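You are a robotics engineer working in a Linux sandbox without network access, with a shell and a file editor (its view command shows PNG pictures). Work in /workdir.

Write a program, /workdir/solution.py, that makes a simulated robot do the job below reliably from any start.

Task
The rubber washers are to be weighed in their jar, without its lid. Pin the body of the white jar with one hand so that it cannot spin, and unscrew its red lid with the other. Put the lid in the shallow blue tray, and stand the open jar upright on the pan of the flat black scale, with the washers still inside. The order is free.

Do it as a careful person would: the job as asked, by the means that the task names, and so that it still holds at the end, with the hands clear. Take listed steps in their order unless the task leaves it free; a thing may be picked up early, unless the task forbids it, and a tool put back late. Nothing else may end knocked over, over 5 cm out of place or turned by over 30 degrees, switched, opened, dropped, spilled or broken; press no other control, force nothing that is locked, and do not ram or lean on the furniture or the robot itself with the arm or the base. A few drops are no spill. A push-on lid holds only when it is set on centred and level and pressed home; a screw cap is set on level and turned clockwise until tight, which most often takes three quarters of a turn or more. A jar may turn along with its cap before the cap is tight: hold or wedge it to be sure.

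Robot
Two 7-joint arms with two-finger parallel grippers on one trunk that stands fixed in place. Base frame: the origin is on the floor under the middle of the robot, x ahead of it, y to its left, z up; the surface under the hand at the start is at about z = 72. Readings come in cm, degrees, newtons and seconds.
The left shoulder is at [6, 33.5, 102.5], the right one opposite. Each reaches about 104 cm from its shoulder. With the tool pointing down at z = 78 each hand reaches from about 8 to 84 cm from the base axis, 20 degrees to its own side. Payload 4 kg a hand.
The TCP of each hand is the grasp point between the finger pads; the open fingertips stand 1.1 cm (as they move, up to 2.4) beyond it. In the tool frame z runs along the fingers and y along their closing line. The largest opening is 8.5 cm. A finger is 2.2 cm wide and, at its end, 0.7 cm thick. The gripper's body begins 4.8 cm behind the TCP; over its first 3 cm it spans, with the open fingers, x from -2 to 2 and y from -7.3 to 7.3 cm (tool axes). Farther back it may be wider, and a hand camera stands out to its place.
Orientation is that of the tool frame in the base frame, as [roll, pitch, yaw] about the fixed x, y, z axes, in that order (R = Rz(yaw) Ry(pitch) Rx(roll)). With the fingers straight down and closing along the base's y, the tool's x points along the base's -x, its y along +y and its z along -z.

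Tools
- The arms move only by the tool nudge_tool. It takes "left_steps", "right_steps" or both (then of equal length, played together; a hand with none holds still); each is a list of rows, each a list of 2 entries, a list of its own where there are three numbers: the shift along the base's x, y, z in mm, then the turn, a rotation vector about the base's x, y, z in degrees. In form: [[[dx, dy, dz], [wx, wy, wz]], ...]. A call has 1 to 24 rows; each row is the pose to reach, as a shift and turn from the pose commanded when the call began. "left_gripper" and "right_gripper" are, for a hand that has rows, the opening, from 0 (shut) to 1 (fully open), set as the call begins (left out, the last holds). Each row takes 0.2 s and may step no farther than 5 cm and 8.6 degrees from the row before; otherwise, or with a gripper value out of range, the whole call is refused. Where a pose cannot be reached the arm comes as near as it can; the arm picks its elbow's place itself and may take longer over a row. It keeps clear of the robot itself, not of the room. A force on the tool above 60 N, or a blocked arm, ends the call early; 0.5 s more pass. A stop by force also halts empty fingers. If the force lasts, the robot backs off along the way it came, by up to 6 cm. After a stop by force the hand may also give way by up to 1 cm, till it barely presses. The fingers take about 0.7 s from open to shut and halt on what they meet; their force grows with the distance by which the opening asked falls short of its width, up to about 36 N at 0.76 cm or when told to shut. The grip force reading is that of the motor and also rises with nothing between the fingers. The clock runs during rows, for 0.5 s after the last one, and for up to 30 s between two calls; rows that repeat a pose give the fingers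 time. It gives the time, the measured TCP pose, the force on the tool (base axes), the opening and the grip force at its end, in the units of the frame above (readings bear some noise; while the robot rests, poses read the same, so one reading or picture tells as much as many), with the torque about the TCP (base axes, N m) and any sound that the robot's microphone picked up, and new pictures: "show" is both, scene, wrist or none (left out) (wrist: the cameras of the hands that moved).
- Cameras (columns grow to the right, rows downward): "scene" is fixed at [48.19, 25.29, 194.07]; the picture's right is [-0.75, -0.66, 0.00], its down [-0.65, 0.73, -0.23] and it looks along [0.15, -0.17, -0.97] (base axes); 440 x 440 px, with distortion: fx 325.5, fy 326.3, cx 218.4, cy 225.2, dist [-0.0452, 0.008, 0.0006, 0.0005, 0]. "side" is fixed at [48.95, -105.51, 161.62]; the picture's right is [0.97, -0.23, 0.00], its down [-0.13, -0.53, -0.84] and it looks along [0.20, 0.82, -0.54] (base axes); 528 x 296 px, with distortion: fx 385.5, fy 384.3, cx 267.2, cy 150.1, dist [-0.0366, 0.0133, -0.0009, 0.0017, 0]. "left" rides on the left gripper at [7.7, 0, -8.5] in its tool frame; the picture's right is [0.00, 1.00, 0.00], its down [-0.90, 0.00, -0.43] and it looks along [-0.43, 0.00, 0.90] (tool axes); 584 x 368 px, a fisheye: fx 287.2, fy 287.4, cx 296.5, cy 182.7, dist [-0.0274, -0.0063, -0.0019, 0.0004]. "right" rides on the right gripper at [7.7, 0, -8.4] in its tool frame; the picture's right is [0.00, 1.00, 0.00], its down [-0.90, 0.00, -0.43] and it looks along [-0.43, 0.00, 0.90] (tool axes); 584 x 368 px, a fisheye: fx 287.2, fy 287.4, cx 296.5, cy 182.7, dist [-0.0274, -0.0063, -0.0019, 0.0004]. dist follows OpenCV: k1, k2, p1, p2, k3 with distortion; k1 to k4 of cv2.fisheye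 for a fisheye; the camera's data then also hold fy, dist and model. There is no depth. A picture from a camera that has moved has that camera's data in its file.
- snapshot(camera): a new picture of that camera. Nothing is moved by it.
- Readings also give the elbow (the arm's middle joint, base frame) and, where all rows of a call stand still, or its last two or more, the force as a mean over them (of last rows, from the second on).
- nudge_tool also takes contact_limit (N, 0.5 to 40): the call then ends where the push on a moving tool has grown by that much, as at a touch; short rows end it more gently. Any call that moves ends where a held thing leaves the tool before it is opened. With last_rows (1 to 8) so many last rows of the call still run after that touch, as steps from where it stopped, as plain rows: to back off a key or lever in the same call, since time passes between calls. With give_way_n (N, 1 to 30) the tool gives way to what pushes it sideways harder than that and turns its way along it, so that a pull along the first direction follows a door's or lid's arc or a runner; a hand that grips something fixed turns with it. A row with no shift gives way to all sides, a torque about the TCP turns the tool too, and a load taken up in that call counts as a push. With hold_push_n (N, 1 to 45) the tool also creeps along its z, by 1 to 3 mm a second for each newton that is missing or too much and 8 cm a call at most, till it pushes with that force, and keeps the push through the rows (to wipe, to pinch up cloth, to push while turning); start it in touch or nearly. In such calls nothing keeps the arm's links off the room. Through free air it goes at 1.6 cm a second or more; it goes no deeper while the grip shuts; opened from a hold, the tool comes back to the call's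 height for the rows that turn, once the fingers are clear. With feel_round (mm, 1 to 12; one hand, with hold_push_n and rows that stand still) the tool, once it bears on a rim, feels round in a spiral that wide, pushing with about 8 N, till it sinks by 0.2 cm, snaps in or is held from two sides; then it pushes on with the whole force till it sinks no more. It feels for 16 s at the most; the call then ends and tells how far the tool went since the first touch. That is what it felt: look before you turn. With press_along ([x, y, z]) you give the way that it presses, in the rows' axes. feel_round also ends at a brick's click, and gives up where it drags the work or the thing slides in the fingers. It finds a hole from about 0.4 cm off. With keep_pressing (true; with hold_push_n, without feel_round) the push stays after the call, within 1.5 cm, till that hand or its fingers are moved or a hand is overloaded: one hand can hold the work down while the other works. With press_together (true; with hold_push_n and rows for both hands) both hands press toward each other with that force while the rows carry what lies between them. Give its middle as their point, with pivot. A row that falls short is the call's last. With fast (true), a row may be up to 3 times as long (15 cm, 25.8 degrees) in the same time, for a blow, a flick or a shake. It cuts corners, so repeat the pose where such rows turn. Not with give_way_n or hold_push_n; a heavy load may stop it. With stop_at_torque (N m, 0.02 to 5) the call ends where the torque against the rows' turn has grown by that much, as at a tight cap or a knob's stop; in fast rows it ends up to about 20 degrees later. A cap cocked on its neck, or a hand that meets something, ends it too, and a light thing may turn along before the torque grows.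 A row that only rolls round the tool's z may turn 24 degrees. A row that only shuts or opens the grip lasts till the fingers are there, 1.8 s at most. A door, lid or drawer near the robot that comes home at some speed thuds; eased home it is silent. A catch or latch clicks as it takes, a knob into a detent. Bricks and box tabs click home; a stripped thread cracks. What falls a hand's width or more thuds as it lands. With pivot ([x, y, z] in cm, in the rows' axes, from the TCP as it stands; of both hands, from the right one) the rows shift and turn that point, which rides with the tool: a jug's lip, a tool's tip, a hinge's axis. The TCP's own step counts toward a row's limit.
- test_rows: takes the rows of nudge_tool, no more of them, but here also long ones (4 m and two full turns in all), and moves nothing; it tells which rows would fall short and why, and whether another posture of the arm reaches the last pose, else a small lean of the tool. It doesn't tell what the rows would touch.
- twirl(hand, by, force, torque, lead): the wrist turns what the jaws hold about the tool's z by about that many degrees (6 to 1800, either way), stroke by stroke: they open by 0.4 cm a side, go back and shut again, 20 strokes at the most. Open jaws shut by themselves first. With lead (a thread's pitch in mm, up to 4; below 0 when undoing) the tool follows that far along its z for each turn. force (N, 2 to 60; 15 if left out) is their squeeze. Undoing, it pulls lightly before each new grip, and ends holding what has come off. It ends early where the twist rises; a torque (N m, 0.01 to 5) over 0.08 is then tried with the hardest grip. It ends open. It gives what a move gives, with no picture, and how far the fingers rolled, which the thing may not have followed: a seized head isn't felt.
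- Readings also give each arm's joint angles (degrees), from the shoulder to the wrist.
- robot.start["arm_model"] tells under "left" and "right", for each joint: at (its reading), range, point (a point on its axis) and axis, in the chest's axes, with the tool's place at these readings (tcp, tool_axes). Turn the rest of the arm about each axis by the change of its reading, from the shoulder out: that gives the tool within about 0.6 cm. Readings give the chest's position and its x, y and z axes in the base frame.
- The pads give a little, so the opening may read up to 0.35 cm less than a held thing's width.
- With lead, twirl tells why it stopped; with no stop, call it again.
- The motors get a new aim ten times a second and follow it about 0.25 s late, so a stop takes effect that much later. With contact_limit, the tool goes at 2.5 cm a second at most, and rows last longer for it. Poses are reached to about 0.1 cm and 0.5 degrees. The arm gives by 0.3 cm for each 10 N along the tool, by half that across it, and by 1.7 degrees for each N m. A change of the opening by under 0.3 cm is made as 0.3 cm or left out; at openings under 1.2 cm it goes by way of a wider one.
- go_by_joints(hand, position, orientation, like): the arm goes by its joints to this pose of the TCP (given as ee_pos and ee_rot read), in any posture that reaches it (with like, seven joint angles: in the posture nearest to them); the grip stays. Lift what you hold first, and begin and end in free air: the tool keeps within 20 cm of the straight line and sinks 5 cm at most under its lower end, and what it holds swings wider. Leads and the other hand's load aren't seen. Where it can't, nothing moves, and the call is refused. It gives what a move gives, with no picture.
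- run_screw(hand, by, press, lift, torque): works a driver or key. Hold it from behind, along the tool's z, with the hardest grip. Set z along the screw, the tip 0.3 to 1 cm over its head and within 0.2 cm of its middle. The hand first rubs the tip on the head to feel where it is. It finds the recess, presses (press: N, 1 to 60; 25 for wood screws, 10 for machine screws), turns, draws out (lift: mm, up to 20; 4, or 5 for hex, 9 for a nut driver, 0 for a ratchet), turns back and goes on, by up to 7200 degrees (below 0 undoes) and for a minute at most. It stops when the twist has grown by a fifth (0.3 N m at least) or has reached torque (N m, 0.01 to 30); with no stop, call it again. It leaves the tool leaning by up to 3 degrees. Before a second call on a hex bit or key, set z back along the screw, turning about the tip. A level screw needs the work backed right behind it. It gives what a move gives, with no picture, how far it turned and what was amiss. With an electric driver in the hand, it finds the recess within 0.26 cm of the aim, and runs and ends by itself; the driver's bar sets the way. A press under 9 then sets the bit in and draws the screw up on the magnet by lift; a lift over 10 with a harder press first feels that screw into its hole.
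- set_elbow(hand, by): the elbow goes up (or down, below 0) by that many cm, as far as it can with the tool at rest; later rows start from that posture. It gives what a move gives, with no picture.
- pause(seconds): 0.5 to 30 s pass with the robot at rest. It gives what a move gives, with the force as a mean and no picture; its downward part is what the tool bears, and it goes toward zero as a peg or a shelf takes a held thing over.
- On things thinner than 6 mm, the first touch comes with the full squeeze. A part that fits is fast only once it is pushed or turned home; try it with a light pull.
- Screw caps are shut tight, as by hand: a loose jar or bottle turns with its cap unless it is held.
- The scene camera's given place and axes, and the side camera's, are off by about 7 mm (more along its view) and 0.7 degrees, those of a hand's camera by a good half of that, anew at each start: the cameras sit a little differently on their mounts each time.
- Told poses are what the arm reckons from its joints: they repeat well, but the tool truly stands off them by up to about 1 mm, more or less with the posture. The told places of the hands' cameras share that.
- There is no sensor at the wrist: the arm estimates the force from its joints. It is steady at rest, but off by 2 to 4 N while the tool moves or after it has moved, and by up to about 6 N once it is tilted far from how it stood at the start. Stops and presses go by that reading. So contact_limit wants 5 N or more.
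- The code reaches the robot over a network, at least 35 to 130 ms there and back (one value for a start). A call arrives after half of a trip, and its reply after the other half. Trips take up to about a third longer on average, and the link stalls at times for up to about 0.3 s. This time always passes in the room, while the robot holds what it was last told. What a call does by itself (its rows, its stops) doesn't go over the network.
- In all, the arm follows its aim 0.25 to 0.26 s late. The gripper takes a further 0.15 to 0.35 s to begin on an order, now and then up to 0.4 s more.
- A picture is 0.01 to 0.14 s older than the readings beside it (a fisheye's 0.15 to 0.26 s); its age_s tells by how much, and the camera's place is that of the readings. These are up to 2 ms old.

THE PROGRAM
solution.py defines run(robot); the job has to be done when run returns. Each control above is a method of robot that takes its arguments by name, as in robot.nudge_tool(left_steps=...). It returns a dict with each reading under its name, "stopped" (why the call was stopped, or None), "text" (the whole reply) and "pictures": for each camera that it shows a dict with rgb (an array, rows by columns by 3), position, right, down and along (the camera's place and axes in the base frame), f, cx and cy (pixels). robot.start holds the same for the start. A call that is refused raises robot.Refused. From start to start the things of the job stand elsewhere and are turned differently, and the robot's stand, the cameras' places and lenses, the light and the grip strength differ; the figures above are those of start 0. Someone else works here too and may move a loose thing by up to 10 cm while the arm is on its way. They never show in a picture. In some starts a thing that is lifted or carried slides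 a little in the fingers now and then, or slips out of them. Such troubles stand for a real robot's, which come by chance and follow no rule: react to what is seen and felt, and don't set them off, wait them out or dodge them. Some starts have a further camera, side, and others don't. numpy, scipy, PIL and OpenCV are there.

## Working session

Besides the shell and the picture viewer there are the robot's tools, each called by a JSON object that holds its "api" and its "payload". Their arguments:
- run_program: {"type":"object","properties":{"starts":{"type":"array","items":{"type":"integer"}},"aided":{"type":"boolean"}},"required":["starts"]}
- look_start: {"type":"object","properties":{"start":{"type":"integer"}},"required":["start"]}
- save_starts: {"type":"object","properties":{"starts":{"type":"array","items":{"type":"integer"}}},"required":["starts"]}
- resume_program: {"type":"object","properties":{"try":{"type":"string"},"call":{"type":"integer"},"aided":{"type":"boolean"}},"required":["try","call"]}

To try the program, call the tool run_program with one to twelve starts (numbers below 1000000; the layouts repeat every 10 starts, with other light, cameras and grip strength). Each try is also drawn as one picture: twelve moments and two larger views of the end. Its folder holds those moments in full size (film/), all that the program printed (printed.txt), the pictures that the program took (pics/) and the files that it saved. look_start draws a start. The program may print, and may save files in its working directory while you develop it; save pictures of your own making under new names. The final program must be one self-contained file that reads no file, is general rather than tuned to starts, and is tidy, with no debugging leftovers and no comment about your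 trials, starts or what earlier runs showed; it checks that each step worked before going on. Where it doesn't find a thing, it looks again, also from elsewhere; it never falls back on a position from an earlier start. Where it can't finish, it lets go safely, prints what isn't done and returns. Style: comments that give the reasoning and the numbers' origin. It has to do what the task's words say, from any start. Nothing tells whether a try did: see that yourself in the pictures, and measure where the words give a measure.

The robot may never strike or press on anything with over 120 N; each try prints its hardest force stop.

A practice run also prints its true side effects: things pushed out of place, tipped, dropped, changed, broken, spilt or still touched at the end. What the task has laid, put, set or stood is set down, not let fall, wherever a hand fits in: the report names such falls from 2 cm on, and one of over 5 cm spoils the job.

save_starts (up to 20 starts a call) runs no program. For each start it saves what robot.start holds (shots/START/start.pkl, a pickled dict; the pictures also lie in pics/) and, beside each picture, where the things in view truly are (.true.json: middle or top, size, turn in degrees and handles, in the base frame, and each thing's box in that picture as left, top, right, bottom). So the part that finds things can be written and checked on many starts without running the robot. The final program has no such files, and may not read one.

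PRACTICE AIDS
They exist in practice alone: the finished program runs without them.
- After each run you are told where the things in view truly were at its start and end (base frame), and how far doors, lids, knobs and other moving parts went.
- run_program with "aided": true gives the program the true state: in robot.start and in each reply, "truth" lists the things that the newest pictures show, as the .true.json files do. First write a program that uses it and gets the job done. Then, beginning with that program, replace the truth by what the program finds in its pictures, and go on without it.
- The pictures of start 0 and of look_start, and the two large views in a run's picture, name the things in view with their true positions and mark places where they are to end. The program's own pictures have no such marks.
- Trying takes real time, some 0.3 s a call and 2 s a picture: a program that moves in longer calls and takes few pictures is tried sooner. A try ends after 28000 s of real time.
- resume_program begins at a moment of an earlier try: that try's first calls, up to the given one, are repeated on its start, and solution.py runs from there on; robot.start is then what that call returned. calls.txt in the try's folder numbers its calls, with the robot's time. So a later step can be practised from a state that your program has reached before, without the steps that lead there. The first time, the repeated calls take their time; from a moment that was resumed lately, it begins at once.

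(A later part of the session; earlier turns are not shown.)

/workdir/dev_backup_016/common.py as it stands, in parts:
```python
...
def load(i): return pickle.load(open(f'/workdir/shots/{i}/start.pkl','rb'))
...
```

View /workdir/runs/018_start43/film.png

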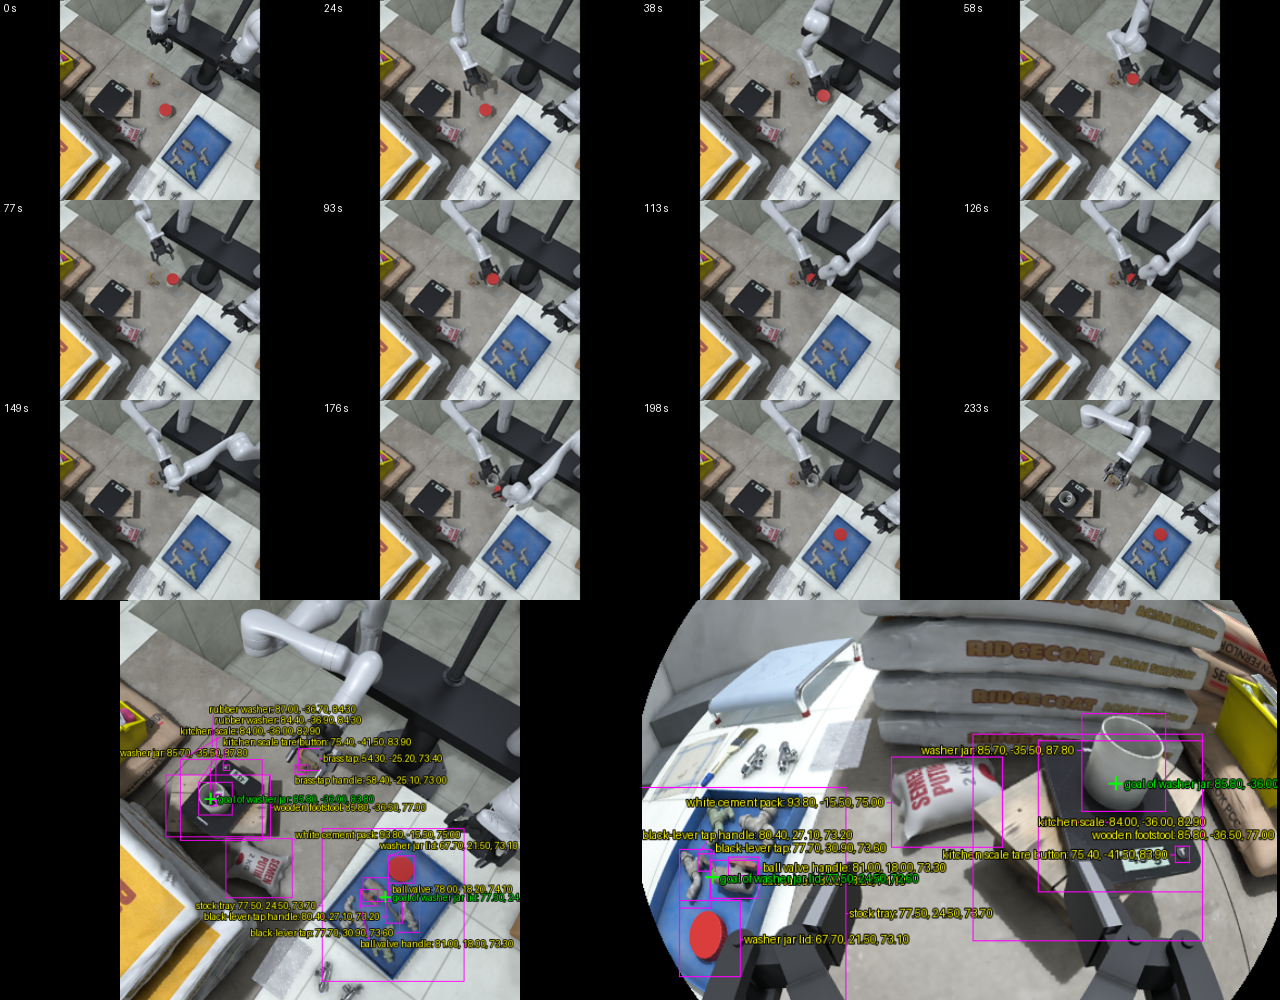

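```bash
cd /workdir; sed -n '14,85p' runs/018_start43/trace.txt | cut -c1-330; python3 -c "
import pickle
s=pickle.load(open('shots/3/start.pkl','rb')); print(s['arm_model']['right']['range'])"
```

```text
7 18.9 r 2 [64.15, -13.21, 88.32] [-179.6, -68.1, 59.6] F [0.9, 2.3, -0.1] w 8.51 0 q [-45, 79, -70, 106, -4, 2, 90] 
8 23.8 r 0 [64.12, -13.17, 88.31] [-179.7, -68.0, 59.7] F [1.9, 1.3, -1.1] w 8.51 0 q [-22, 54, -22, 107, -98, 45, 161] 
    EXTRA ['right hand out of reach, approached as far as the arm can: row 1']
  # mount right [0.32, 0.16, 0.1] 1.00
  # lid [69.02, -5.03, 80.38] 0.98 0.97
11 27.4 r 5 [66.15, -10.14, 80.35] [-179.6, -68.1, 59.6] F [2.0, -0.1, -0.8] w 8.51 0 q [-16, 65, -21, 101, -105, 45, 170] 
  # lid [69.03, -4.99, 80.37] 0.98 0.99
14 31.9 r 14 [68.83, -5.3, 76.33] [-179.7, -68.0, 59.7] F [1.4, 1.7, 0.2] w 8.51 0 q [-11, 72, -22, 94, -109, 43, 172] 
  # lid [69.0, -5.03, 80.34] 0.98 0.96
17 34.7 r 1 [68.83, -5.37, 76.4] [-179.7, -68.0, 59.7] F [1.5, 1.6, 0.4] w 7.81 40 q [-11, 72, -22, 94, -109, 43, 172] 
  # work place [55.03, -0.99, 80.37]
18 36.0 r 3 [68.78, -5.36, 77.56] [-179.7, -68.0, 59.7] F [2.0, 2.6, -1.8] w 7.81 40 q [-11, 70, -22, 94, -109, 42, 171] 
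19 38.5 r 10 [54.83, -1.34, 77.59] [180.0, -67.9, 59.9] F [1.7, 1.4, -1.4] w 7.81 39 q [22, 65, 14, 121, -134, 81, 175] 
20 41.4 r 24 [54.88, -1.32, 76.86] [-179.9, -67.9, 59.9] F [1.8, 2.0, 0.9] w 7.81 40 q [32, 70, 27, 121, -137, 91, 166] STOP touch
21 42.8 r 17 [54.87, -1.34, 76.85] [-179.9, -67.9, 59.9] F [2.2, 1.2, 1.9] w 7.81 40 q [32, 70, 27, 121, -137, 91, 166] STOP touch
22 43.6 r 1 [54.87, -1.34, 76.85] [-179.9, -67.8, 59.9] F [2.2, 1.2, 2.0] w 7.81 39 q [32, 70, 27, 121, -137, 91, 166] 
  # pinned [55.07, -0.99, 80.8] [0.0, -0.0, 1.0] 0.96
  # work place [49.07, -12.99, 80.8]
25 46.0 r 3 [54.78, -1.32, 78.04] [-179.9, -67.9, 59.8] F [1.6, 1.5, -1.2] w 7.81 40 q [32, 68, 28, 122, -136, 90, 165] 
26 48.3 r 9 [48.8, -13.32, 78.05] [-179.9, -67.9, 59.8] F [0.6, 2.1, -0.7] w 7.81 39 q [23, 77, 43, 133, -122, 115, 175] 
27 52.2 r 24 [48.88, -13.29, 76.76] [180.0, -68.0, 59.9] F [1.3, 1.5, 1.2] w 7.81 39 q [23, 80, 42, 132, -124, 116, 176] STOP touch
28 53.6 r 12 [48.87, -13.32, 76.73] [-179.9, -68.5, 59.9] F [1.6, 2.0, 2.4] w 7.81 39 q [23, 80, 42, 132, -124, 116, 176] STOP touch
29 54.4 r 1 [48.87, -13.31, 76.76] [-179.5, -68.1, 59.4] F [2.4, 2.0, 0.8] w 7.81 39 q [23, 80, 42, 132, -124, 116, 176] 
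  # pinned [49.09, -12.97, 80.55] [0.03, 0.04, 1.0] 0.96
  # regrip
32 56.7 r 1 [48.86, -13.32, 76.74] [179.4, -67.9, 60.5] F [1.9, 2.4, -0.1] w 8.51 0 q [23, 80, 42, 132, -124, 116, 176] 
33 57.9 r 10 [48.52, -14.21, 77.59] [-179.0, -67.7, 59.0] F [1.4, 3.2, -0.8] w 8.51 0 q [23, 79, 44, 133, -121, 118, 175] 
    EXTRA ['right hand out of reach, approached as far as the arm can: row 3 (row 3: joint 6, 7 at its end (1 is at the shoulder); short by 0.8 cm and 0.0 degrees)']
34 58.8 r 3 [47.72, -15.83, 82.07] [-178.4, -67.2, 58.3] F [1.4, 2.5, -0.8] w 8.51 0 q [22, 73, 51, 136, -113, 118, 175] 
    EXTRA ['right hand out of reach, approached as far as the arm can: row 2 (row 2: joint 6, 7 at its end (1 is at the shoulder); short by 1.0 cm and 0.0 degrees)']
  # resync 9.15 1.03
  # lid [48.91, -13.31, 80.4] 0.97 0.99
  # grip yaw 65.00
37 61.1 r 3 [47.72, -15.84, 88.42] [-179.8, -67.9, 59.8] F [1.7, 1.6, -1.0] w 8.51 0 q [18, 57, 47, 139, -105, 106, 174] 
38 62.1 r 24 [47.88, -15.83, 88.38] [-179.2, -66.3, 51.0] F [0.4, 2.2, -0.3] w 8.51 0 q [16, 52, 40, 145, -114, 98, 175] 
    EXTRA ['right hand out of reach, approached as far as the arm can: row 2 (row 2: joint 4, 7 at its end (1 is at the shoulder); short by 0.1 cm and 5.0 degrees)']
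39 62.9 r 24 [47.94, -15.89, 88.39] [-179.3, -66.3, 51.2] F [0.7, 3.0, 0.0] w 8.51 0 q [16, 52, 40, 145, -114, 98, 175] 
    EXTRA ['right hand out of reach, approached as far as the arm can: row 1 (row 1: joint 4, 7 at its end (1 is at the shoulder); short by 0.1 cm and 7.0 degrees)']
40 63.6 r 4 [48.0, -15.87, 88.37] [-179.3, -66.3, 50.6] F [0.2, 2.2, -0.2] w 8.51 0 q [16, 52, 38, 145, -115, 97, 175] 
    EXTRA ['right hand out of reach, approached as far as the arm can: row 1 (row 1: joint 4, 7 at its end (1 is at the shoulder); short by 0.1 cm and 7.0 degrees)']
  # resync 0.28 67.59
41 66.2 r 20 [46.82, -18.46, 88.48] [175.7, -66.9, 61.2] F [1.8, 1.9, -0.6] w 8.51 0 q [20, 63, 60, 142, -103, 118, 176] 
    EXTRA ['right hand out of reach, approached as far as the arm can: row 10 (row 10: joint 6, 7 at its end (1 is at the shoulder); short by 0.5 cm and 1.0 degrees)']
  # resync 3.86 8.02
  # lid [48.73, -13.58, 80.53] 0.97 0.83
44 68.1 r 1 [46.82, -18.46, 88.48] [175.6, -66.9, 61.2] F [1.7, 1.9, -0.5] w 8.51 0 q [20, 63, 60, 142, -103, 118, 176] 
45 69.4 r 10 [46.28, -19.96, 89.85] [177.6, -66.8, 61.9] F [1.4, 2.4, -0.8] w 8.51 0 q [18, 61, 62, 140, -96, 118, 175] 
    EXTRA ['right hand out of reach, approached as far as the arm can: row 4 (row 4: joint 6, 7 at its end (1 is at the shoulder); short by 0.7 cm and 1.0 degrees)']
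46 70.7 r 3 [44.84, -23.12, 97.81] [177.6, -66.8, 61.9] F [1.6, 3.0, -0.9] w 8.51 0 q [10, 37, 57, 137, -83, 100, 166] 
  # resync 4.76 5.53
  # lid [48.93, -13.2, 80.36] 0.98 0.78
  # grip yaw 65.00
49 77.3 r 4 [44.94, -21.65, 88.32] [-179.8, -68.2, 64.7] F [1.2, 2.2, -0.7] w 8.51 0 q [-66, 66, -55, 132, -72, 20, 168] 
  # lid [48.89, -13.18, 80.43] 0.98 0.96
52 80.2 r 5 [46.41, -18.51, 80.39] [-179.7, -68.1, 65.0] F [2.4, 2.8, 0.5] w 8.51 0 q [-66, 92, -64, 129, -60, -3, 169] 
  # lid [48.88, -13.17, 80.42] 0.98 0.99
55 84.8 r 14 [48.68, -13.48, 76.37] [-179.7, -68.0, 64.7] F [1.2, 1.7, -0.4] w 8.51 0 q [-59, 103, -66, 125, -35, -12, 148] 
  # lid [48.87, -13.2, 80.4] 0.98 0.99
58 87.6 r 1 [48.68, -13.51, 76.41] [-179.8, -68.0, 64.7] F [1.2, 1.6, -0.2] w 7.92 40 q [-59, 103, -66, 125, -35, -12, 148] 
  # work place [48.88, -13.17, 80.42]
59 88.8 r 3 [48.68, -13.57, 77.58] [-179.8, -68.0, 64.8] F [1.4, 2.5, -2.7] w 7.92 40 q [-59, 101, -67, 126, -35, -12, 146] 
60 89.6 r 1 [48.64, -13.53, 77.63] [-179.6, -68.0, 59.8] F [0.9, 1.4, -1.2] w 7.92 40 q [-60, 108, -70, 130, -31, -23, 144] 
61 93.3 r 24 [48.62, -13.49, 76.38] [-179.7, -68.0, 60.0] F [2.1, 2.4, -0.2] w 7.92 39 q [-61, 109, -69, 129, -30, -22, 145] STOP touch
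62 94.9 r 12 [48.62, -13.49, 76.38] [-179.7, -68.0, 60.0] F [2.1, 2.3, 0.0] w 7.92 40 q [-61, 109, -69, 129, -30, -22, 145] STOP touch
63 95.7 r 1 [48.62, -13.49, 76.38] [-179.7, -68.0, 59.9] F [2.2, 2.4, -0.4] w 7.92 40 q [-61, 109, -69, 129, -30, -22, 145] 
  # pinned [48.82, -13.15, 80.37] [0.0, -0.0, 1.0] 0.99
66 100.2 l 14 [51.77, -7.97, 92.39] [-180.0, 25.0, 60.3] F [0.9, 1.7, 2.4] w 8.51 0 q [33, 46, 8, 64, -32, 73, -78] 
  # lid [48.87, -13.21, 80.4] 0.98 0.99
69 103.3 l 5 [48.9, -13.16, 82.64] [180.0, 24.9, 25.1] F [0.8, 0.2, 2.5] w 8.51 0 q [37, 65, 2, 42, -24, 86, -56] 
  # grip lid [48.87, -13.17, 80.33] 0.97 0.00
72 106.2 l 6 [48.81, -13.17, 80.27] [180.0, 24.9, 25.3] F [1.1, -0.1, 3.1] w 8.51 0 q [37, 66, 2, 44, -24, 83, -56] 
73 108.0 l 1 [48.86, -13.2, 80.42] [-179.9, 24.9, 25.3] F [-0.5, 0.0, 5.5] w 7.96 40 q [37, 66, 2, 44, -24, 83, -56] 
[[-175.0, 175.0], [-126.0, 126.0], [-175.0, 175.0], [2.0, 145.0], [-175.0, 175.0], [-117.0, 117.0], [-175.0, 175.0]]
```

```bash
cd /workdir; for f in runs/01[3-8]_*/trace.txt; do grep -B1 -m1 " r 0 \[" $f | sed 's/\[[^q]*q / /' | tr '\n' '|' | sed "s#^#$(echo $f | cut -d/ -f2) #"; echo; done | awk '{print}' | cut -c1-150; grep -n "go_by_joints" dev/old_job*.py runs/0*/solution.py | grep -v "name in" | cut -c1-220 | head -5
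```

```text
013_start0 8 22.6 r 2  [-39, 80, -72, 106, -25, -5, 109] |9 27.8 r 0  [-28, 62, -44, 107, 76, -26, -7] |
013_start10 8 19.9 r 2  [-39, 81, -72, 107, -24, -6, 108] |9 25.1 r 0  [-24, 59, -38, 108, 74, -32, -8] |
013_start11 8 22.1 r 2  [-36, 82, -74, 125, -12, -27, 95] |9 26.7 r 0  [2, 48, -8, 126, 54, -59, -1] |
013_start12 7 18.7 r 2  [-48, 76, -67, 110, -34, 8, 121] |8 22.2 r 0  [-20, 51, -15, 111, -93, 53, 161] |
013_start13 8 19.7 r 2  [-44, 78, -68, 100, -14, 13, 100] |9 23.7 r 0  [-16, 54, -12, 101, -91, 54, 152] |
013_start14 8 24.4 r 2  [-42, 89, -81, 122, -29, -28, 116] |9 29.3 r 0  [-11, 50, -20, 123, 54, -50, 2] |
013_start15 8 20.3 r 2  [-43, 81, -73, 116, -18, -12, 104] |9 25.3 r 0  [-14, 51, -20, 117, 68, -48, -7] |
013_start16 8 21.0 r 2  [-42, 79, -70, 116, -1, -12, 84] |9 25.8 r 0  [-8, 49, -11, 118, 67, -54, -10] |
013_start17 8 19.8 r 2  [-35, 83, -75, 116, -19, -20, 103] |9 24.6 r 0  [-6, 51, -19, 117, 57, -48, -3] |
013_start18 8 21.8 r 2  [-42, 81, -72, 116, -14, -12, 99] |9 26.8 r 0  [-14, 51, -19, 117, 67, -49, -7] |
013_start19 8 20.3 r 2  [-43, 82, -75, 116, -25, -13, 110] |9 25.3 r 0  [-18, 52, -25, 117, 67, -44, -5] |
013_start9 8 20.2 r 2  [-40, 78, -70, 122, -1, -23, 82] |9 24.4 r 0  [-6, 48, -11, 123, 56, -56, -3] |
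014_start12 7 18.8 r 2  [-50, 80, -72, 116, -23, -4, 111] |8 23.9 r 0  [-37, 60, -44, 116, 79, -29, -3] |
014_start14 8 22.4 r 2  [-42, 83, -75, 117, -25, -14, 111] |9 27.4 r 0  [-20, 54, -30, 117, 65, -41, -1] |
014_start15 8 20.0 r 2  [-42, 81, -73, 117, -19, -12, 104] |9 25.1 r 0  [-14, 51, -19, 117, 67, -49, -7] |
014_start18 11 24.3 r 2  [-42, 82, -73, 117, -16, -13, 102] |12 29.2 r 0  [-14, 51, -19, 118, 66, -49, -6] |
014_start19 8 20.7 r 2  [-43, 83, -75, 116, -24, -13, 110] |9 25.8 r 0  [-18, 52, -25, 117, 67, -44, -4] |
014_start9 8 20.2 r 2  [-40, 78, -69, 122, 0, -23, 81] |9 24.4 r 0  [-6, 48, -11, 123, 55, -56, -3] |
015_start19 7 17.6 r 2  [-43, 83, -75, 116, -25, -13, 111] |8 22.7 r 0  [-18, 52, -26, 117, 67, -44, -4] |
015_start9 7 17.8 r 2  [-40, 78, -70, 122, -1, -23, 81] |8 22.0 r 0  [-6, 48, -11, 123, 56, -56, -3] |
016_start20 7 19.2 r 2  [-39, 80, -71, 107, -21, -5, 105] |8 24.4 r 0  [-23, 58, -36, 107, 74, -33, -10] |
016_start21 7 18.6 r 2  [-36, 83, -74, 126, -12, -28, 95] |8 23.4 r 0  [6, 47, -3, 127, 54, -62, -4] |
016_start22 7 17.8 r 2  [-49, 79, -70, 116, 2, -4, 84] |8 22.5 r 0  [-23, 51, -22, 117, 76, -48, -10] |
016_start23 7 18.2 r 2  [-46, 79, -70, 109, -16, 1, 102] |8 23.2 r 0  [-23, 53, -24, 110, -99, 45, 164] |

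016_start25 7 18.3 r 2  [-42, 82, -74, 116, -21, -12, 107] |8 23.3 r 0  [-15, 51, -21, 117, 67, -47, -6] |
017_start21 7 19.6 r 2  [-36, 82, -74, 126, -11, -28, 94] |8 24.3 r 0  [6, 47, -3, 127, 54, -62, -4] |
017_start22 7 18.8 r 2  [-49, 79, -70, 116, 3, -4, 84] |8 23.6 r 0  [-23, 52, -22, 117, 76, -48, -9] |
017_start24 7 19.3 r 2  [-43, 82, -74, 116, -21, -12, 107] |8 24.3 r 0  [-16, 51, -22, 117, 67, -47, -6] |
017_start25 7 19.0 r 2  [-42, 82, -74, 116, -20, -13, 106] |8 24.0 r 0  [-15, 51, -21, 117, 66, -47, -6] |
017_start26 7 19.7 r 2  [-42, 83, -74, 116, -22, -13, 108] |8 24.8 r 0  [-18, 52, -25, 117, 66, -45, -4] |
017_start27 7 18.8 r 2  [-35, 81, -73, 116, -12, -18, 94] |8 23.8 r 0  [5, 48, -3, 117, 59, -58, -12] |
018_start40 7 19.3 r 2  [-39, 80, -71, 107, -13, -5, 96] |8 24.4 r 0  [-19, 55, -29, 108, 74, -39, -13] |
018_start41 6 18.0 r 2  [-38, 92, -83, 125, -29, -32, 118] |7 23.0 r 0  [-8, 50, -22, 126, 52, -51, 6] |
018_start42 7 19.1 r 2  [-49, 79, -71, 116, 0, -5, 87] |8 23.9 r 0  [-24, 52, -23, 117, 76, -47, -9] |
018_start43 7 18.9 r 2  [-45, 79, -70, 106, -4, 2, 90] |8 23.8 r 0  [-22, 54, -22, 107, -98, 45, 161] |
018_start44 7 19.3 r 2  [-42, 82, -74, 116, -22, -13, 108] |8 24.4 r 0  [-16, 52, -23, 117, 66, -46, -5] |
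018_start45 7 19.9 r 2  [-42, 82, -73, 116, -17, -12, 102] |8 24.9 r 0  [-12, 50, -17, 117, 67, -50, -8] |
018_start46 7 19.5 r 2  [-42, 82, -73, 115, -21, -11, 106] |8 24.6 r 0  [-18, 53, -26, 115, 68, -43, -6] |
018_start47 7 19.7 r 2  [-34, 80, -72, 116, -9, -19, 91] |8 24.2 r 0  [-3, 50, -14, 117, 58, -51, -6] |
018_start48 7 19.7 r 2  [-42, 79, -71, 117, -2, -12, 86] |8 24.3 r 0  [-12, 50, -16, 118, 67, -52, -8] |
018_start49 7 19.3 r 2  [-42, 92, -83, 122, -34, -29, 123] |8 24.4 r 0  [-17, 52, -27, 122, 52, -46, 6] |
runs/002_start4/solution.py:38:        r=s.note(tag,s.r.go_by_joints(hand=h,position=list(map(float,p)),orientation=rpy(R),**kw))
runs/003_start4/solution.py:38:        r=s.note(tag,s.r.go_by_joints(hand=h,position=list(map(float,p)),orientation=rpy(R),**kw))
runs/004_start4/solution.py:38:        r=s.note(tag,s.r.go_by_joints(hand=h,position=list(map(float,p)),orientation=rpy(R),**kw))
```

```bash
cd /workdir; python3 - <<'E'
import glob,pickle,numpy as np
lim=np.array([175,126,175,145,175,117,175])
for f in sorted(glob.glob('runs/01[5-8]*/log.pkl')):
    L=pickle.load(open(f,'rb')); R=[e[2] for e in L if e[2] and 'left_grip_width' in e[2]]
    o=f.split('/')[1]
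    for h in('left','right'):
        Q=np.array([r[h+'_joint angles'] for r in R[1:]]); E=np.array([r[h+'_elbow'] for r in R])
        m=(lim-np.abs(Q[3:])).min(0); o+=f' | {h[0]} margin q2 {m[1]:.0f} q4 {m[3]:.0f}/{Q[:,3].min():.0f} q5 {m[4]:.0f} q6 {m[5]:.0f} q7 {m[6]:.0f} elbow z {E[:,2].min():.0f}'
    print(o)
E
```

```text
015_start19 | l margin q2 54 q4 50/34 q5 128 q6 16 q7 93 elbow z 116 | r margin q2 43 q4 13/82 q5 108 q6 24 q7 64 elbow z 108
015_start9 | l margin q2 58 q4 52/43 q5 136 q6 25 q7 82 elbow z 118 | r margin q2 48 q4 12/81 q5 119 q6 27 q7 94 elbow z 112
016_start20 | l margin q2 58 q4 49/44 q5 132 q6 25 q7 91 elbow z 118 | r margin q2 46 q4 4/82 q5 101 q6 32 q7 70 elbow z 110
016_start21 | l margin q2 58 q4 36/30 q5 148 q6 -1 q7 82 elbow z 118 | r margin q2 43 q4 9/80 q5 6 q6 34 q7 -0 elbow z 108
016_start22 | l margin q2 59 q4 32/45 q5 139 q6 26 q7 64 elbow z 119 | r margin q2 47 q4 7/80 q5 99 q6 24 q7 91 elbow z 111
016_start23 | l margin q2 54 q4 63/31 q5 138 q6 21 q7 70 elbow z 116 | r margin q2 32 q4 19/81 q5 3 q6 36 q7 -0 elbow z 99
016_start24 | l margin q2 62 q4 52/26 q5 131 q6 6 q7 86 elbow z 121 | r margin q2 59 q4 8/82 q5 111 q6 31 q7 154 elbow z 119
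016_start25 | l margin q2 59 q4 41/46 q5 139 q6 24 q7 74 elbow z 119 | r margin q2 44 q4 8/80 q5 100 q6 22 q7 68 elbow z 109
017_start21 | l margin q2 57 q4 36/40 q5 148 q6 10 q7 82 elbow z 118 | r margin q2 44 q4 8/80 q5 121 q6 34 q7 81 elbow z 109
017_start22 | l margin q2 58 q4 32/43 q5 151 q6 29 q7 55 elbow z 118 | r margin q2 47 q4 11/80 q5 99 q6 23 q7 91 elbow z 111
017_start24 | l margin q2 58 q4 49/39 q5 132 q6 32 q7 58 elbow z 118 | r margin q2 44 q4 13/82 q5 108 q6 25 q7 68 elbow z 109
017_start25 | l margin q2 60 q4 41/48 q5 135 q6 25 q7 88 elbow z 120 | r margin q2 44 q4 13/80 q5 109 q6 25 q7 69 elbow z 109
017_start26 | l margin q2 64 q4 45/56 q5 127 q6 30 q7 98 elbow z 122 | r margin q2 43 q4 15/80 q5 109 q6 28 q7 67 elbow z 108
017_start27 | l margin q2 55 q4 33/32 q5 135 q6 9 q7 -0 elbow z 116 | r margin q2 45 q4 15/76 q5 116 q6 36 q7 81 elbow z 110
018_start40 | l margin q2 58 q4 48/43 q5 139 q6 33 q7 89 elbow z 118 | r margin q2 46 q4 22/81 q5 101 q6 36 q7 79 elbow z 111
018_start41 | l margin q2 55 q4 36/41 q5 116 q6 9 q7 102 elbow z 116 | r margin q2 34 q4 7/75 q5 123 q6 18 q7 57 elbow z 102
018_start42 | l margin q2 60 q4 34/48 q5 148 q6 32 q7 78 elbow z 120 | r margin q2 47 q4 15/86 q5 99 q6 26 q7 88 elbow z 111
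018_start43 | l margin q2 58 q4 57/42 q5 127 q6 27 q7 75 elbow z 118 | r margin q2 17 q4 0/81 q5 38 q6 -1 q7 -1 elbow z 89
018_start44 | l margin q2 58 q4 50/46 q5 134 q6 32 q7 84 elbow z 118 | r margin q2 44 q4 13/76 q5 108 q6 24 q7 67 elbow z 109
018_start45 | l margin q2 60 q4 42/48 q5 142 q6 25 q7 79 elbow z 119 | r margin q2 44 q4 13/82 q5 108 q6 26 q7 72 elbow z 109
018_start46 | l margin q2 62 q4 53/49 q5 122 q6 28 q7 101 elbow z 121 | r margin q2 44 q4 13/86 q5 107 q6 25 q7 69 elbow z 109
018_start47 | l margin q2 55 q4 36/38 q5 149 q6 24 q7 80 elbow z 116 | r margin q2 46 q4 15/83 q5 117 q6 32 q7 84 elbow z 110
018_start48 | l margin q2 58 q4 47/44 q5 133 q6 28 q7 92 elbow z 118 | r margin q2 47 q4 14/82 q5 108 q6 30 q7 89 elbow z 111
018_start49 | l margin q2 57 q4 52/42 q5 133 q6 24 q7 83 elbow z 118 | r margin q2 34 q4 14/72 q5 123 q6 24 q7 52 elbow z 102
```

```bash
cd /workdir/dev; ls -la; wc -l p*.py; cat final.sh build.sh
```

```text
total 316976
drwxr-xr-x  2 agent agent      4096 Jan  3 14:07 .
drwxr-xr-x 10 agent agent      4096 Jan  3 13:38 ..
-rw-r--r--  1 agent agent      2420 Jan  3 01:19 base.py
-rw-r--r--  1 agent agent       121 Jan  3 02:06 build.sh
-rw-r--r--  1 agent agent       665 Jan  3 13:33 collect.py
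-rw-r--r--  1 agent agent      1569 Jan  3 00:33 common.py
-rw-r--r--  1 agent agent      1461 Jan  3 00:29 e1.py
-rw-r--r--  1 agent agent      1285 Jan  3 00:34 e2.py
-rw-r--r--  1 agent agent      1232 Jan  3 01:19 e3.py
-rw-r--r--  1 agent agent       193 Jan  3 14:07 final.sh
-rw-r--r--  1 agent agent       624 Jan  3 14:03 grips.py
-rw-r--r--  1 agent agent       224 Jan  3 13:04 hook.py
-rw-r--r--  1 agent agent       331 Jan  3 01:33 lib.py
-rw-r--r--  1 agent agent 324237637 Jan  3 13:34 lidviews.pkl
-rw-r--r--  1 agent agent      9865 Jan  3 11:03 old_job.py
-rw-r--r--  1 agent agent     15182 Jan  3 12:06 old_job2.py
-rw-r--r--  1 agent agent      9386 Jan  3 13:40 p1_geom.py
-rw-r--r--  1 agent agent     16011 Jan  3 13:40 p2_find.py
-rw-r--r--  1 agent agent      9066 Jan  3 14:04 p3_arm.py
-rw-r--r--  1 agent agent     25901 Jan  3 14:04 p4_job.py
-rw-r--r--  1 agent agent      2892 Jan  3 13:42 p8_hooks.py
-rw-r--r--  1 agent agent       288 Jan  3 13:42 p8_set.py
-rw-r--r--  1 agent agent      2422 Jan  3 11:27 p9_debug.py
-rw-r--r--  1 agent agent       820 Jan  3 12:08 rep.py
-rw-r--r--  1 agent agent      1955 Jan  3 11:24 replay.py
-rw-r--r--  1 agent agent     93354 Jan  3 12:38 scale_c.pkl
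-rw-r--r--  1 agent agent      1714 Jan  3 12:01 slips.py
-rw-r--r--  1 agent agent       697 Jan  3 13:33 t1.py
-rw-r--r--  1 agent agent      1348 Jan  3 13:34 t2.py
-rw-r--r--  1 agent agent      1110 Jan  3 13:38 t3.py
-rw-r--r--  1 agent agent      1477 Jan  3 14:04 t_all.py
-rw-r--r--  1 agent agent      1139 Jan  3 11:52 t_cal.py
-rw-r--r--  1 agent agent       381 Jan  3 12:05 t_cal2.py
-rw-r--r--  1 agent agent       946 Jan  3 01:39 t_find.py
-rw-r--r--  1 agent agent       765 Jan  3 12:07 t_hand.py
-rw-r--r--  1 agent agent      1869 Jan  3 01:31 t_learn.py
-rw-r--r--  1 agent agent       766 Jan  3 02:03 t_map.py
-rw-r--r--  1 agent agent       606 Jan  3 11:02 t_rim.py
-rw-r--r--  1 agent agent       611 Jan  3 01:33 t_sc.py
-rw-r--r--  1 agent agent       930 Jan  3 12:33 t_scale.py
-rw-r--r--  1 agent agent       455 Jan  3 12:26 v19.py
-rw-r--r--  1 agent agent       311 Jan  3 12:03 v_hover.py
-rw-r--r--  1 agent agent       710 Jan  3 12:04 v_neck.py
-rw-r--r--  1 agent agent       778 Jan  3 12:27 v_sc.py
-rw-r--r--  1 agent agent       429 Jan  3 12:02 v_splat.py
  198 p1_geom.py
  330 p2_find.py
  184 p3_arm.py
  505 p4_job.py
   59 p8_hooks.py
    1 p8_set.py
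   41 p9_debug.py
 1318 total
cd /workdir/dev; cat p1_geom.py p2_find.py p3_arm.py p4_job.py | grep -v '^ *note(' > ../solution.py; python3 -m py_compile ../solution.py; grep -n "note(" ../solution.py; wc -l ../solution.py
cd /workdir/dev; cat p1_geom.py p2_find.py p3_arm.py p4_job.py $1 > ../solution.py; python3 -m py_compile ../solution.py
```

```bash
cd /workdir/dev; cat p3_arm.py
```

```text
# ---------------------------------------------------------------- moving an arm

# From the arm's model: the wrist lies 31 cm behind the TCP and can be 24 to 73 cm from the shoulder.
# Near those ends the arm lags and falls short, so a margin is kept.
WRIST_BACK, WRIST_RANGE = 31.0, (28.0, 68.0)


def stance(yaw, lean, tilt=LEVEL):
    """Tool axes with the camera's side toward yaw and the hand leaning that way from upright (below 0: away).

    The jaws close along a level line, unless the whole is tipped by the rotation vector tilt.
    """
    c, s, _ = heading(lean)
    x, z = c * heading(yaw) - s * UP, -s * heading(yaw) - c * UP
    return spin(tilt) @ np.stack([x, np.cross(z, x), z], 1)


class Arm:
    """One arm, moved along straight lines between stances.

    Rows count from the pose last commanded, so it keeps book of that: position and axes, with the yaw,
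    lean and tilt that they stand for. readings holds the newest readings, and both arms share it.
    """

    def __init__(self, robot, side, readings):
        self.robot, self.side, self.readings = robot, side, readings
        self.position, self.axes = self.pose()
        self.yaw, self.lean, self.tilt = bearing(self.axes[:, 0]), 0.0, LEVEL
        model = robot.start['arm_model'][side]
        self.shoulder = np.array(robot.start['chest position']) + model['point'][1]
        self.roll_sign = np.sign(model['axis'][6][2])
        told = View(robot.start['pictures'][side])
        self.told_mount = (told.position - self.position) @ self.axes, self.axes.T @ told.axes
        self.finger_views, self.mount, self.mount_fits = [], self.told_mount, 0.0
        self.calibrate(told)

    def read(self, name):
        return np.array(self.readings[self.side + '_' + name], float)

    def pose(self):
        """The TCP's measured position and axes."""
        return self.read('ee_pos'), Rotation.from_euler('xyz', self.read('ee_rot'), degrees=True).as_matrix()

    def is_open(self):
        return self.read('grip_width') > 8.4

    def holds(self):
        """Whether the jaws press on the jar or the lid: both are 8 cm wide, and the pads give up to 0.35."""
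        for _ in range(2):
            if not 7.5 < self.read('grip_width') < 8.25:
                break
            if self.read('grip_force') > 10:
                return True
            self.rest()  # Either the force reading has dropped out for a moment, or empty jaws are still closing.
        return False

    def calibrate(self, view):
        """Add a picture of the open fingers, till their outline has shown against light ground nearly all round."""
        if self.mount_fits < 0.97:
            *mount, fits = calibrate_mount(self.finger_views + [view], *self.told_mount)
            note('mount', self.side, mount[0] - self.told_mount[0], fits)
            if fits > self.mount_fits:
                self.finger_views.append(view)
                self.mount, self.mount_fits = mount, fits

    def placed(self, picture):
        """A picture of this hand's camera, with the camera's calibrated place."""
        position, axes = self.pose()
        return View(picture, position + axes @ self.mount[0], axes @ self.mount[1])

    def rest(self):
        self.readings.update(self.robot.pause(seconds=0.5))

    def look(self):
        """A new view. A picture is up to 0.26 s older than the readings, so the arm rests first."""
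        self.rest()
        picture = self.robot.snapshot(camera=self.side)['pictures'][self.side]
        if self.is_open():
            self.calibrate(View(picture))
        return self.placed(picture)

    def aim(self, point, yaw, lean, distance):
        """The TCP's place that shows the point from that distance, 13 degrees up the picture, clear of the jaws."""
        sight = self.mount[1] @ spin([13, 0, 0]) @ UP
        return point - stance(yaw, lean) @ (self.mount[0] + distance * sight)

    def way_round(self, yaw):
        """The yaw, give or take full turns, that leaves the last joint nearest its middle."""
        roll = self.read('joint angles')[6]
        return min((self.yaw + wrap(yaw - self.yaw) + turns for turns in (-360, 0, 360)),
                   key=lambda y: abs(roll + self.roll_sign * (y - self.yaw)))

    def strain(self, position, axes):
        """By how much the wrist would lie outside its easy range of distances from the shoulder."""
        stretch = np.linalg.norm(position - WRIST_BACK * axes[:, 2] - self.shoulder, axis=-1)
        return np.abs(stretch - np.clip(stretch, *WRIST_RANGE))

    def nudge(self, rows, **options):
        self.readings.update(self.robot.nudge_tool(**{self.side + '_steps': rows}, **options))
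        return not self.readings['stopped']

    def grip(self, opening):
        self.nudge([[[0, 0, 0], [0, 0, 0]]], **{self.side + '_gripper': opening})

    def raise_elbow(self):
        """A hand that points nearly level draws the elbow down; it has to stay well above the bench."""
        if self.read('elbow')[2] < self.shoulder[2] + 12:
            self.readings.update(self.robot.set_elbow(hand=self.side, by=30))

    def go(self, position=None, yaw=None, lean=None, tilt=None, step=3.0, **options):
        """Move straight to a stance, step cm a row; what is left out stays. False if it was stopped on the way."""
        self.tilt = self.tilt if tilt is None else tilt
        begin = np.r_[self.position, self.yaw, self.lean, turn_between(stance(self.yaw, self.lean), self.axes)]
        end = np.r_[self.position if position is None else position,
                    self.yaw if yaw is None else yaw, self.lean if lean is None else lean, self.tilt]

        def axes_at(p):
            return stance(p[3], p[4], p[5:])

        # 7 degrees a row stay within the limit of 8.6, and a call takes 24 rows.
        shift, turn, tip = (np.linalg.norm(part) for part in np.split(end - begin, [3, 5]))
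        count = int(np.ceil(max(shift / step, (turn + tip) / 7.0, 1)))
        path = np.linspace(begin, end, count + 1)
        for first in range(0, count, 24):
            part = path[first:first + 25]
            rows = [[(10 * (p[:3] - self.position)).tolist(), turn_between(self.axes, axes_at(p)).tolist()]
                    for p in part[1:]]
            arrived, reached = self.nudge(rows, **options), part[-1]
            if not arrived:  # The command ended about where the path is nearest the measured pose.
                position, axes = self.pose()
                reached = min(np.linspace(part[0], part[-1], 200), key=lambda p: np.hypot(
                    np.linalg.norm(p[:3] - position), 0.1 * np.linalg.norm(turn_between(axes, axes_at(p)))))
            self.position, (self.yaw, self.lean), self.axes = reached[:3], reached[3:5], axes_at(reached)
            if not arrived:
                return False
        return True

    def fly(self, position=None, yaw=None, lean=None, tilt=None, **options):
        """Like go, in free air. There the tool must end on its aim, so a miss shows that the books are off."""
        if not self.go(position, yaw, lean, tilt, **options):
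            return False
        goal = self.position
        for attempt in range(3):
            position, axes = self.pose()
            shift, turn = np.linalg.norm(position - goal), np.linalg.norm(turn_between(axes, self.axes))
            if shift < 0.25 and turn < 1.2:  # 2.5 times the arm's stated accuracy.
                return True
            note('resync', shift, turn)
            self.position, self.axes = position, axes
            if attempt == 2 or shift > 3 or turn > 7 or not self.go(goal, step=1.0):
                return False

    def rise(self, z, **options):
        """Fly straight up to the height z, if the TCP is below it."""
        if self.position[2] < z:
            self.fly(np.r_[self.position[:2], z], **options)

    def travel(self, position, yaw, lean, over, tilt=LEVEL):
        """Fly to a stance; a long way is gone at the height over, at least."""
        yaw = self.way_round(yaw)
        self.rise(over)
        if abs(yaw - self.yaw) > 90 and min(lean, self.lean) < -40:
            self.fly(yaw=yaw, lean=0.0)  # A leaning hand would swing its wrist through a wide arc.
        if position[2] < over and flat(position - self.position) > 12:
            self.fly(np.r_[position[:2], over], yaw, lean, tilt)
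        return self.fly(position, yaw, lean, tilt)

    def lower(self, lowest):
        """Lower what is held till it bears on something; False if the TCP gets down to lowest without that.

        The force reading errs by nearly as much as the limit, so only a second stop at the same height counts.
        """
        stopped_at = np.inf
        for _ in range(6):
            if self.go(np.r_[self.position[:2], lowest], step=0.1, contact_limit=5) or not self.holds():
                return False
            height = self.pose()[0][2]
            if stopped_at - height < 0.05:
                self.go(np.r_[self.position[:2], height])
                return True
            stopped_at = height
        return False
```

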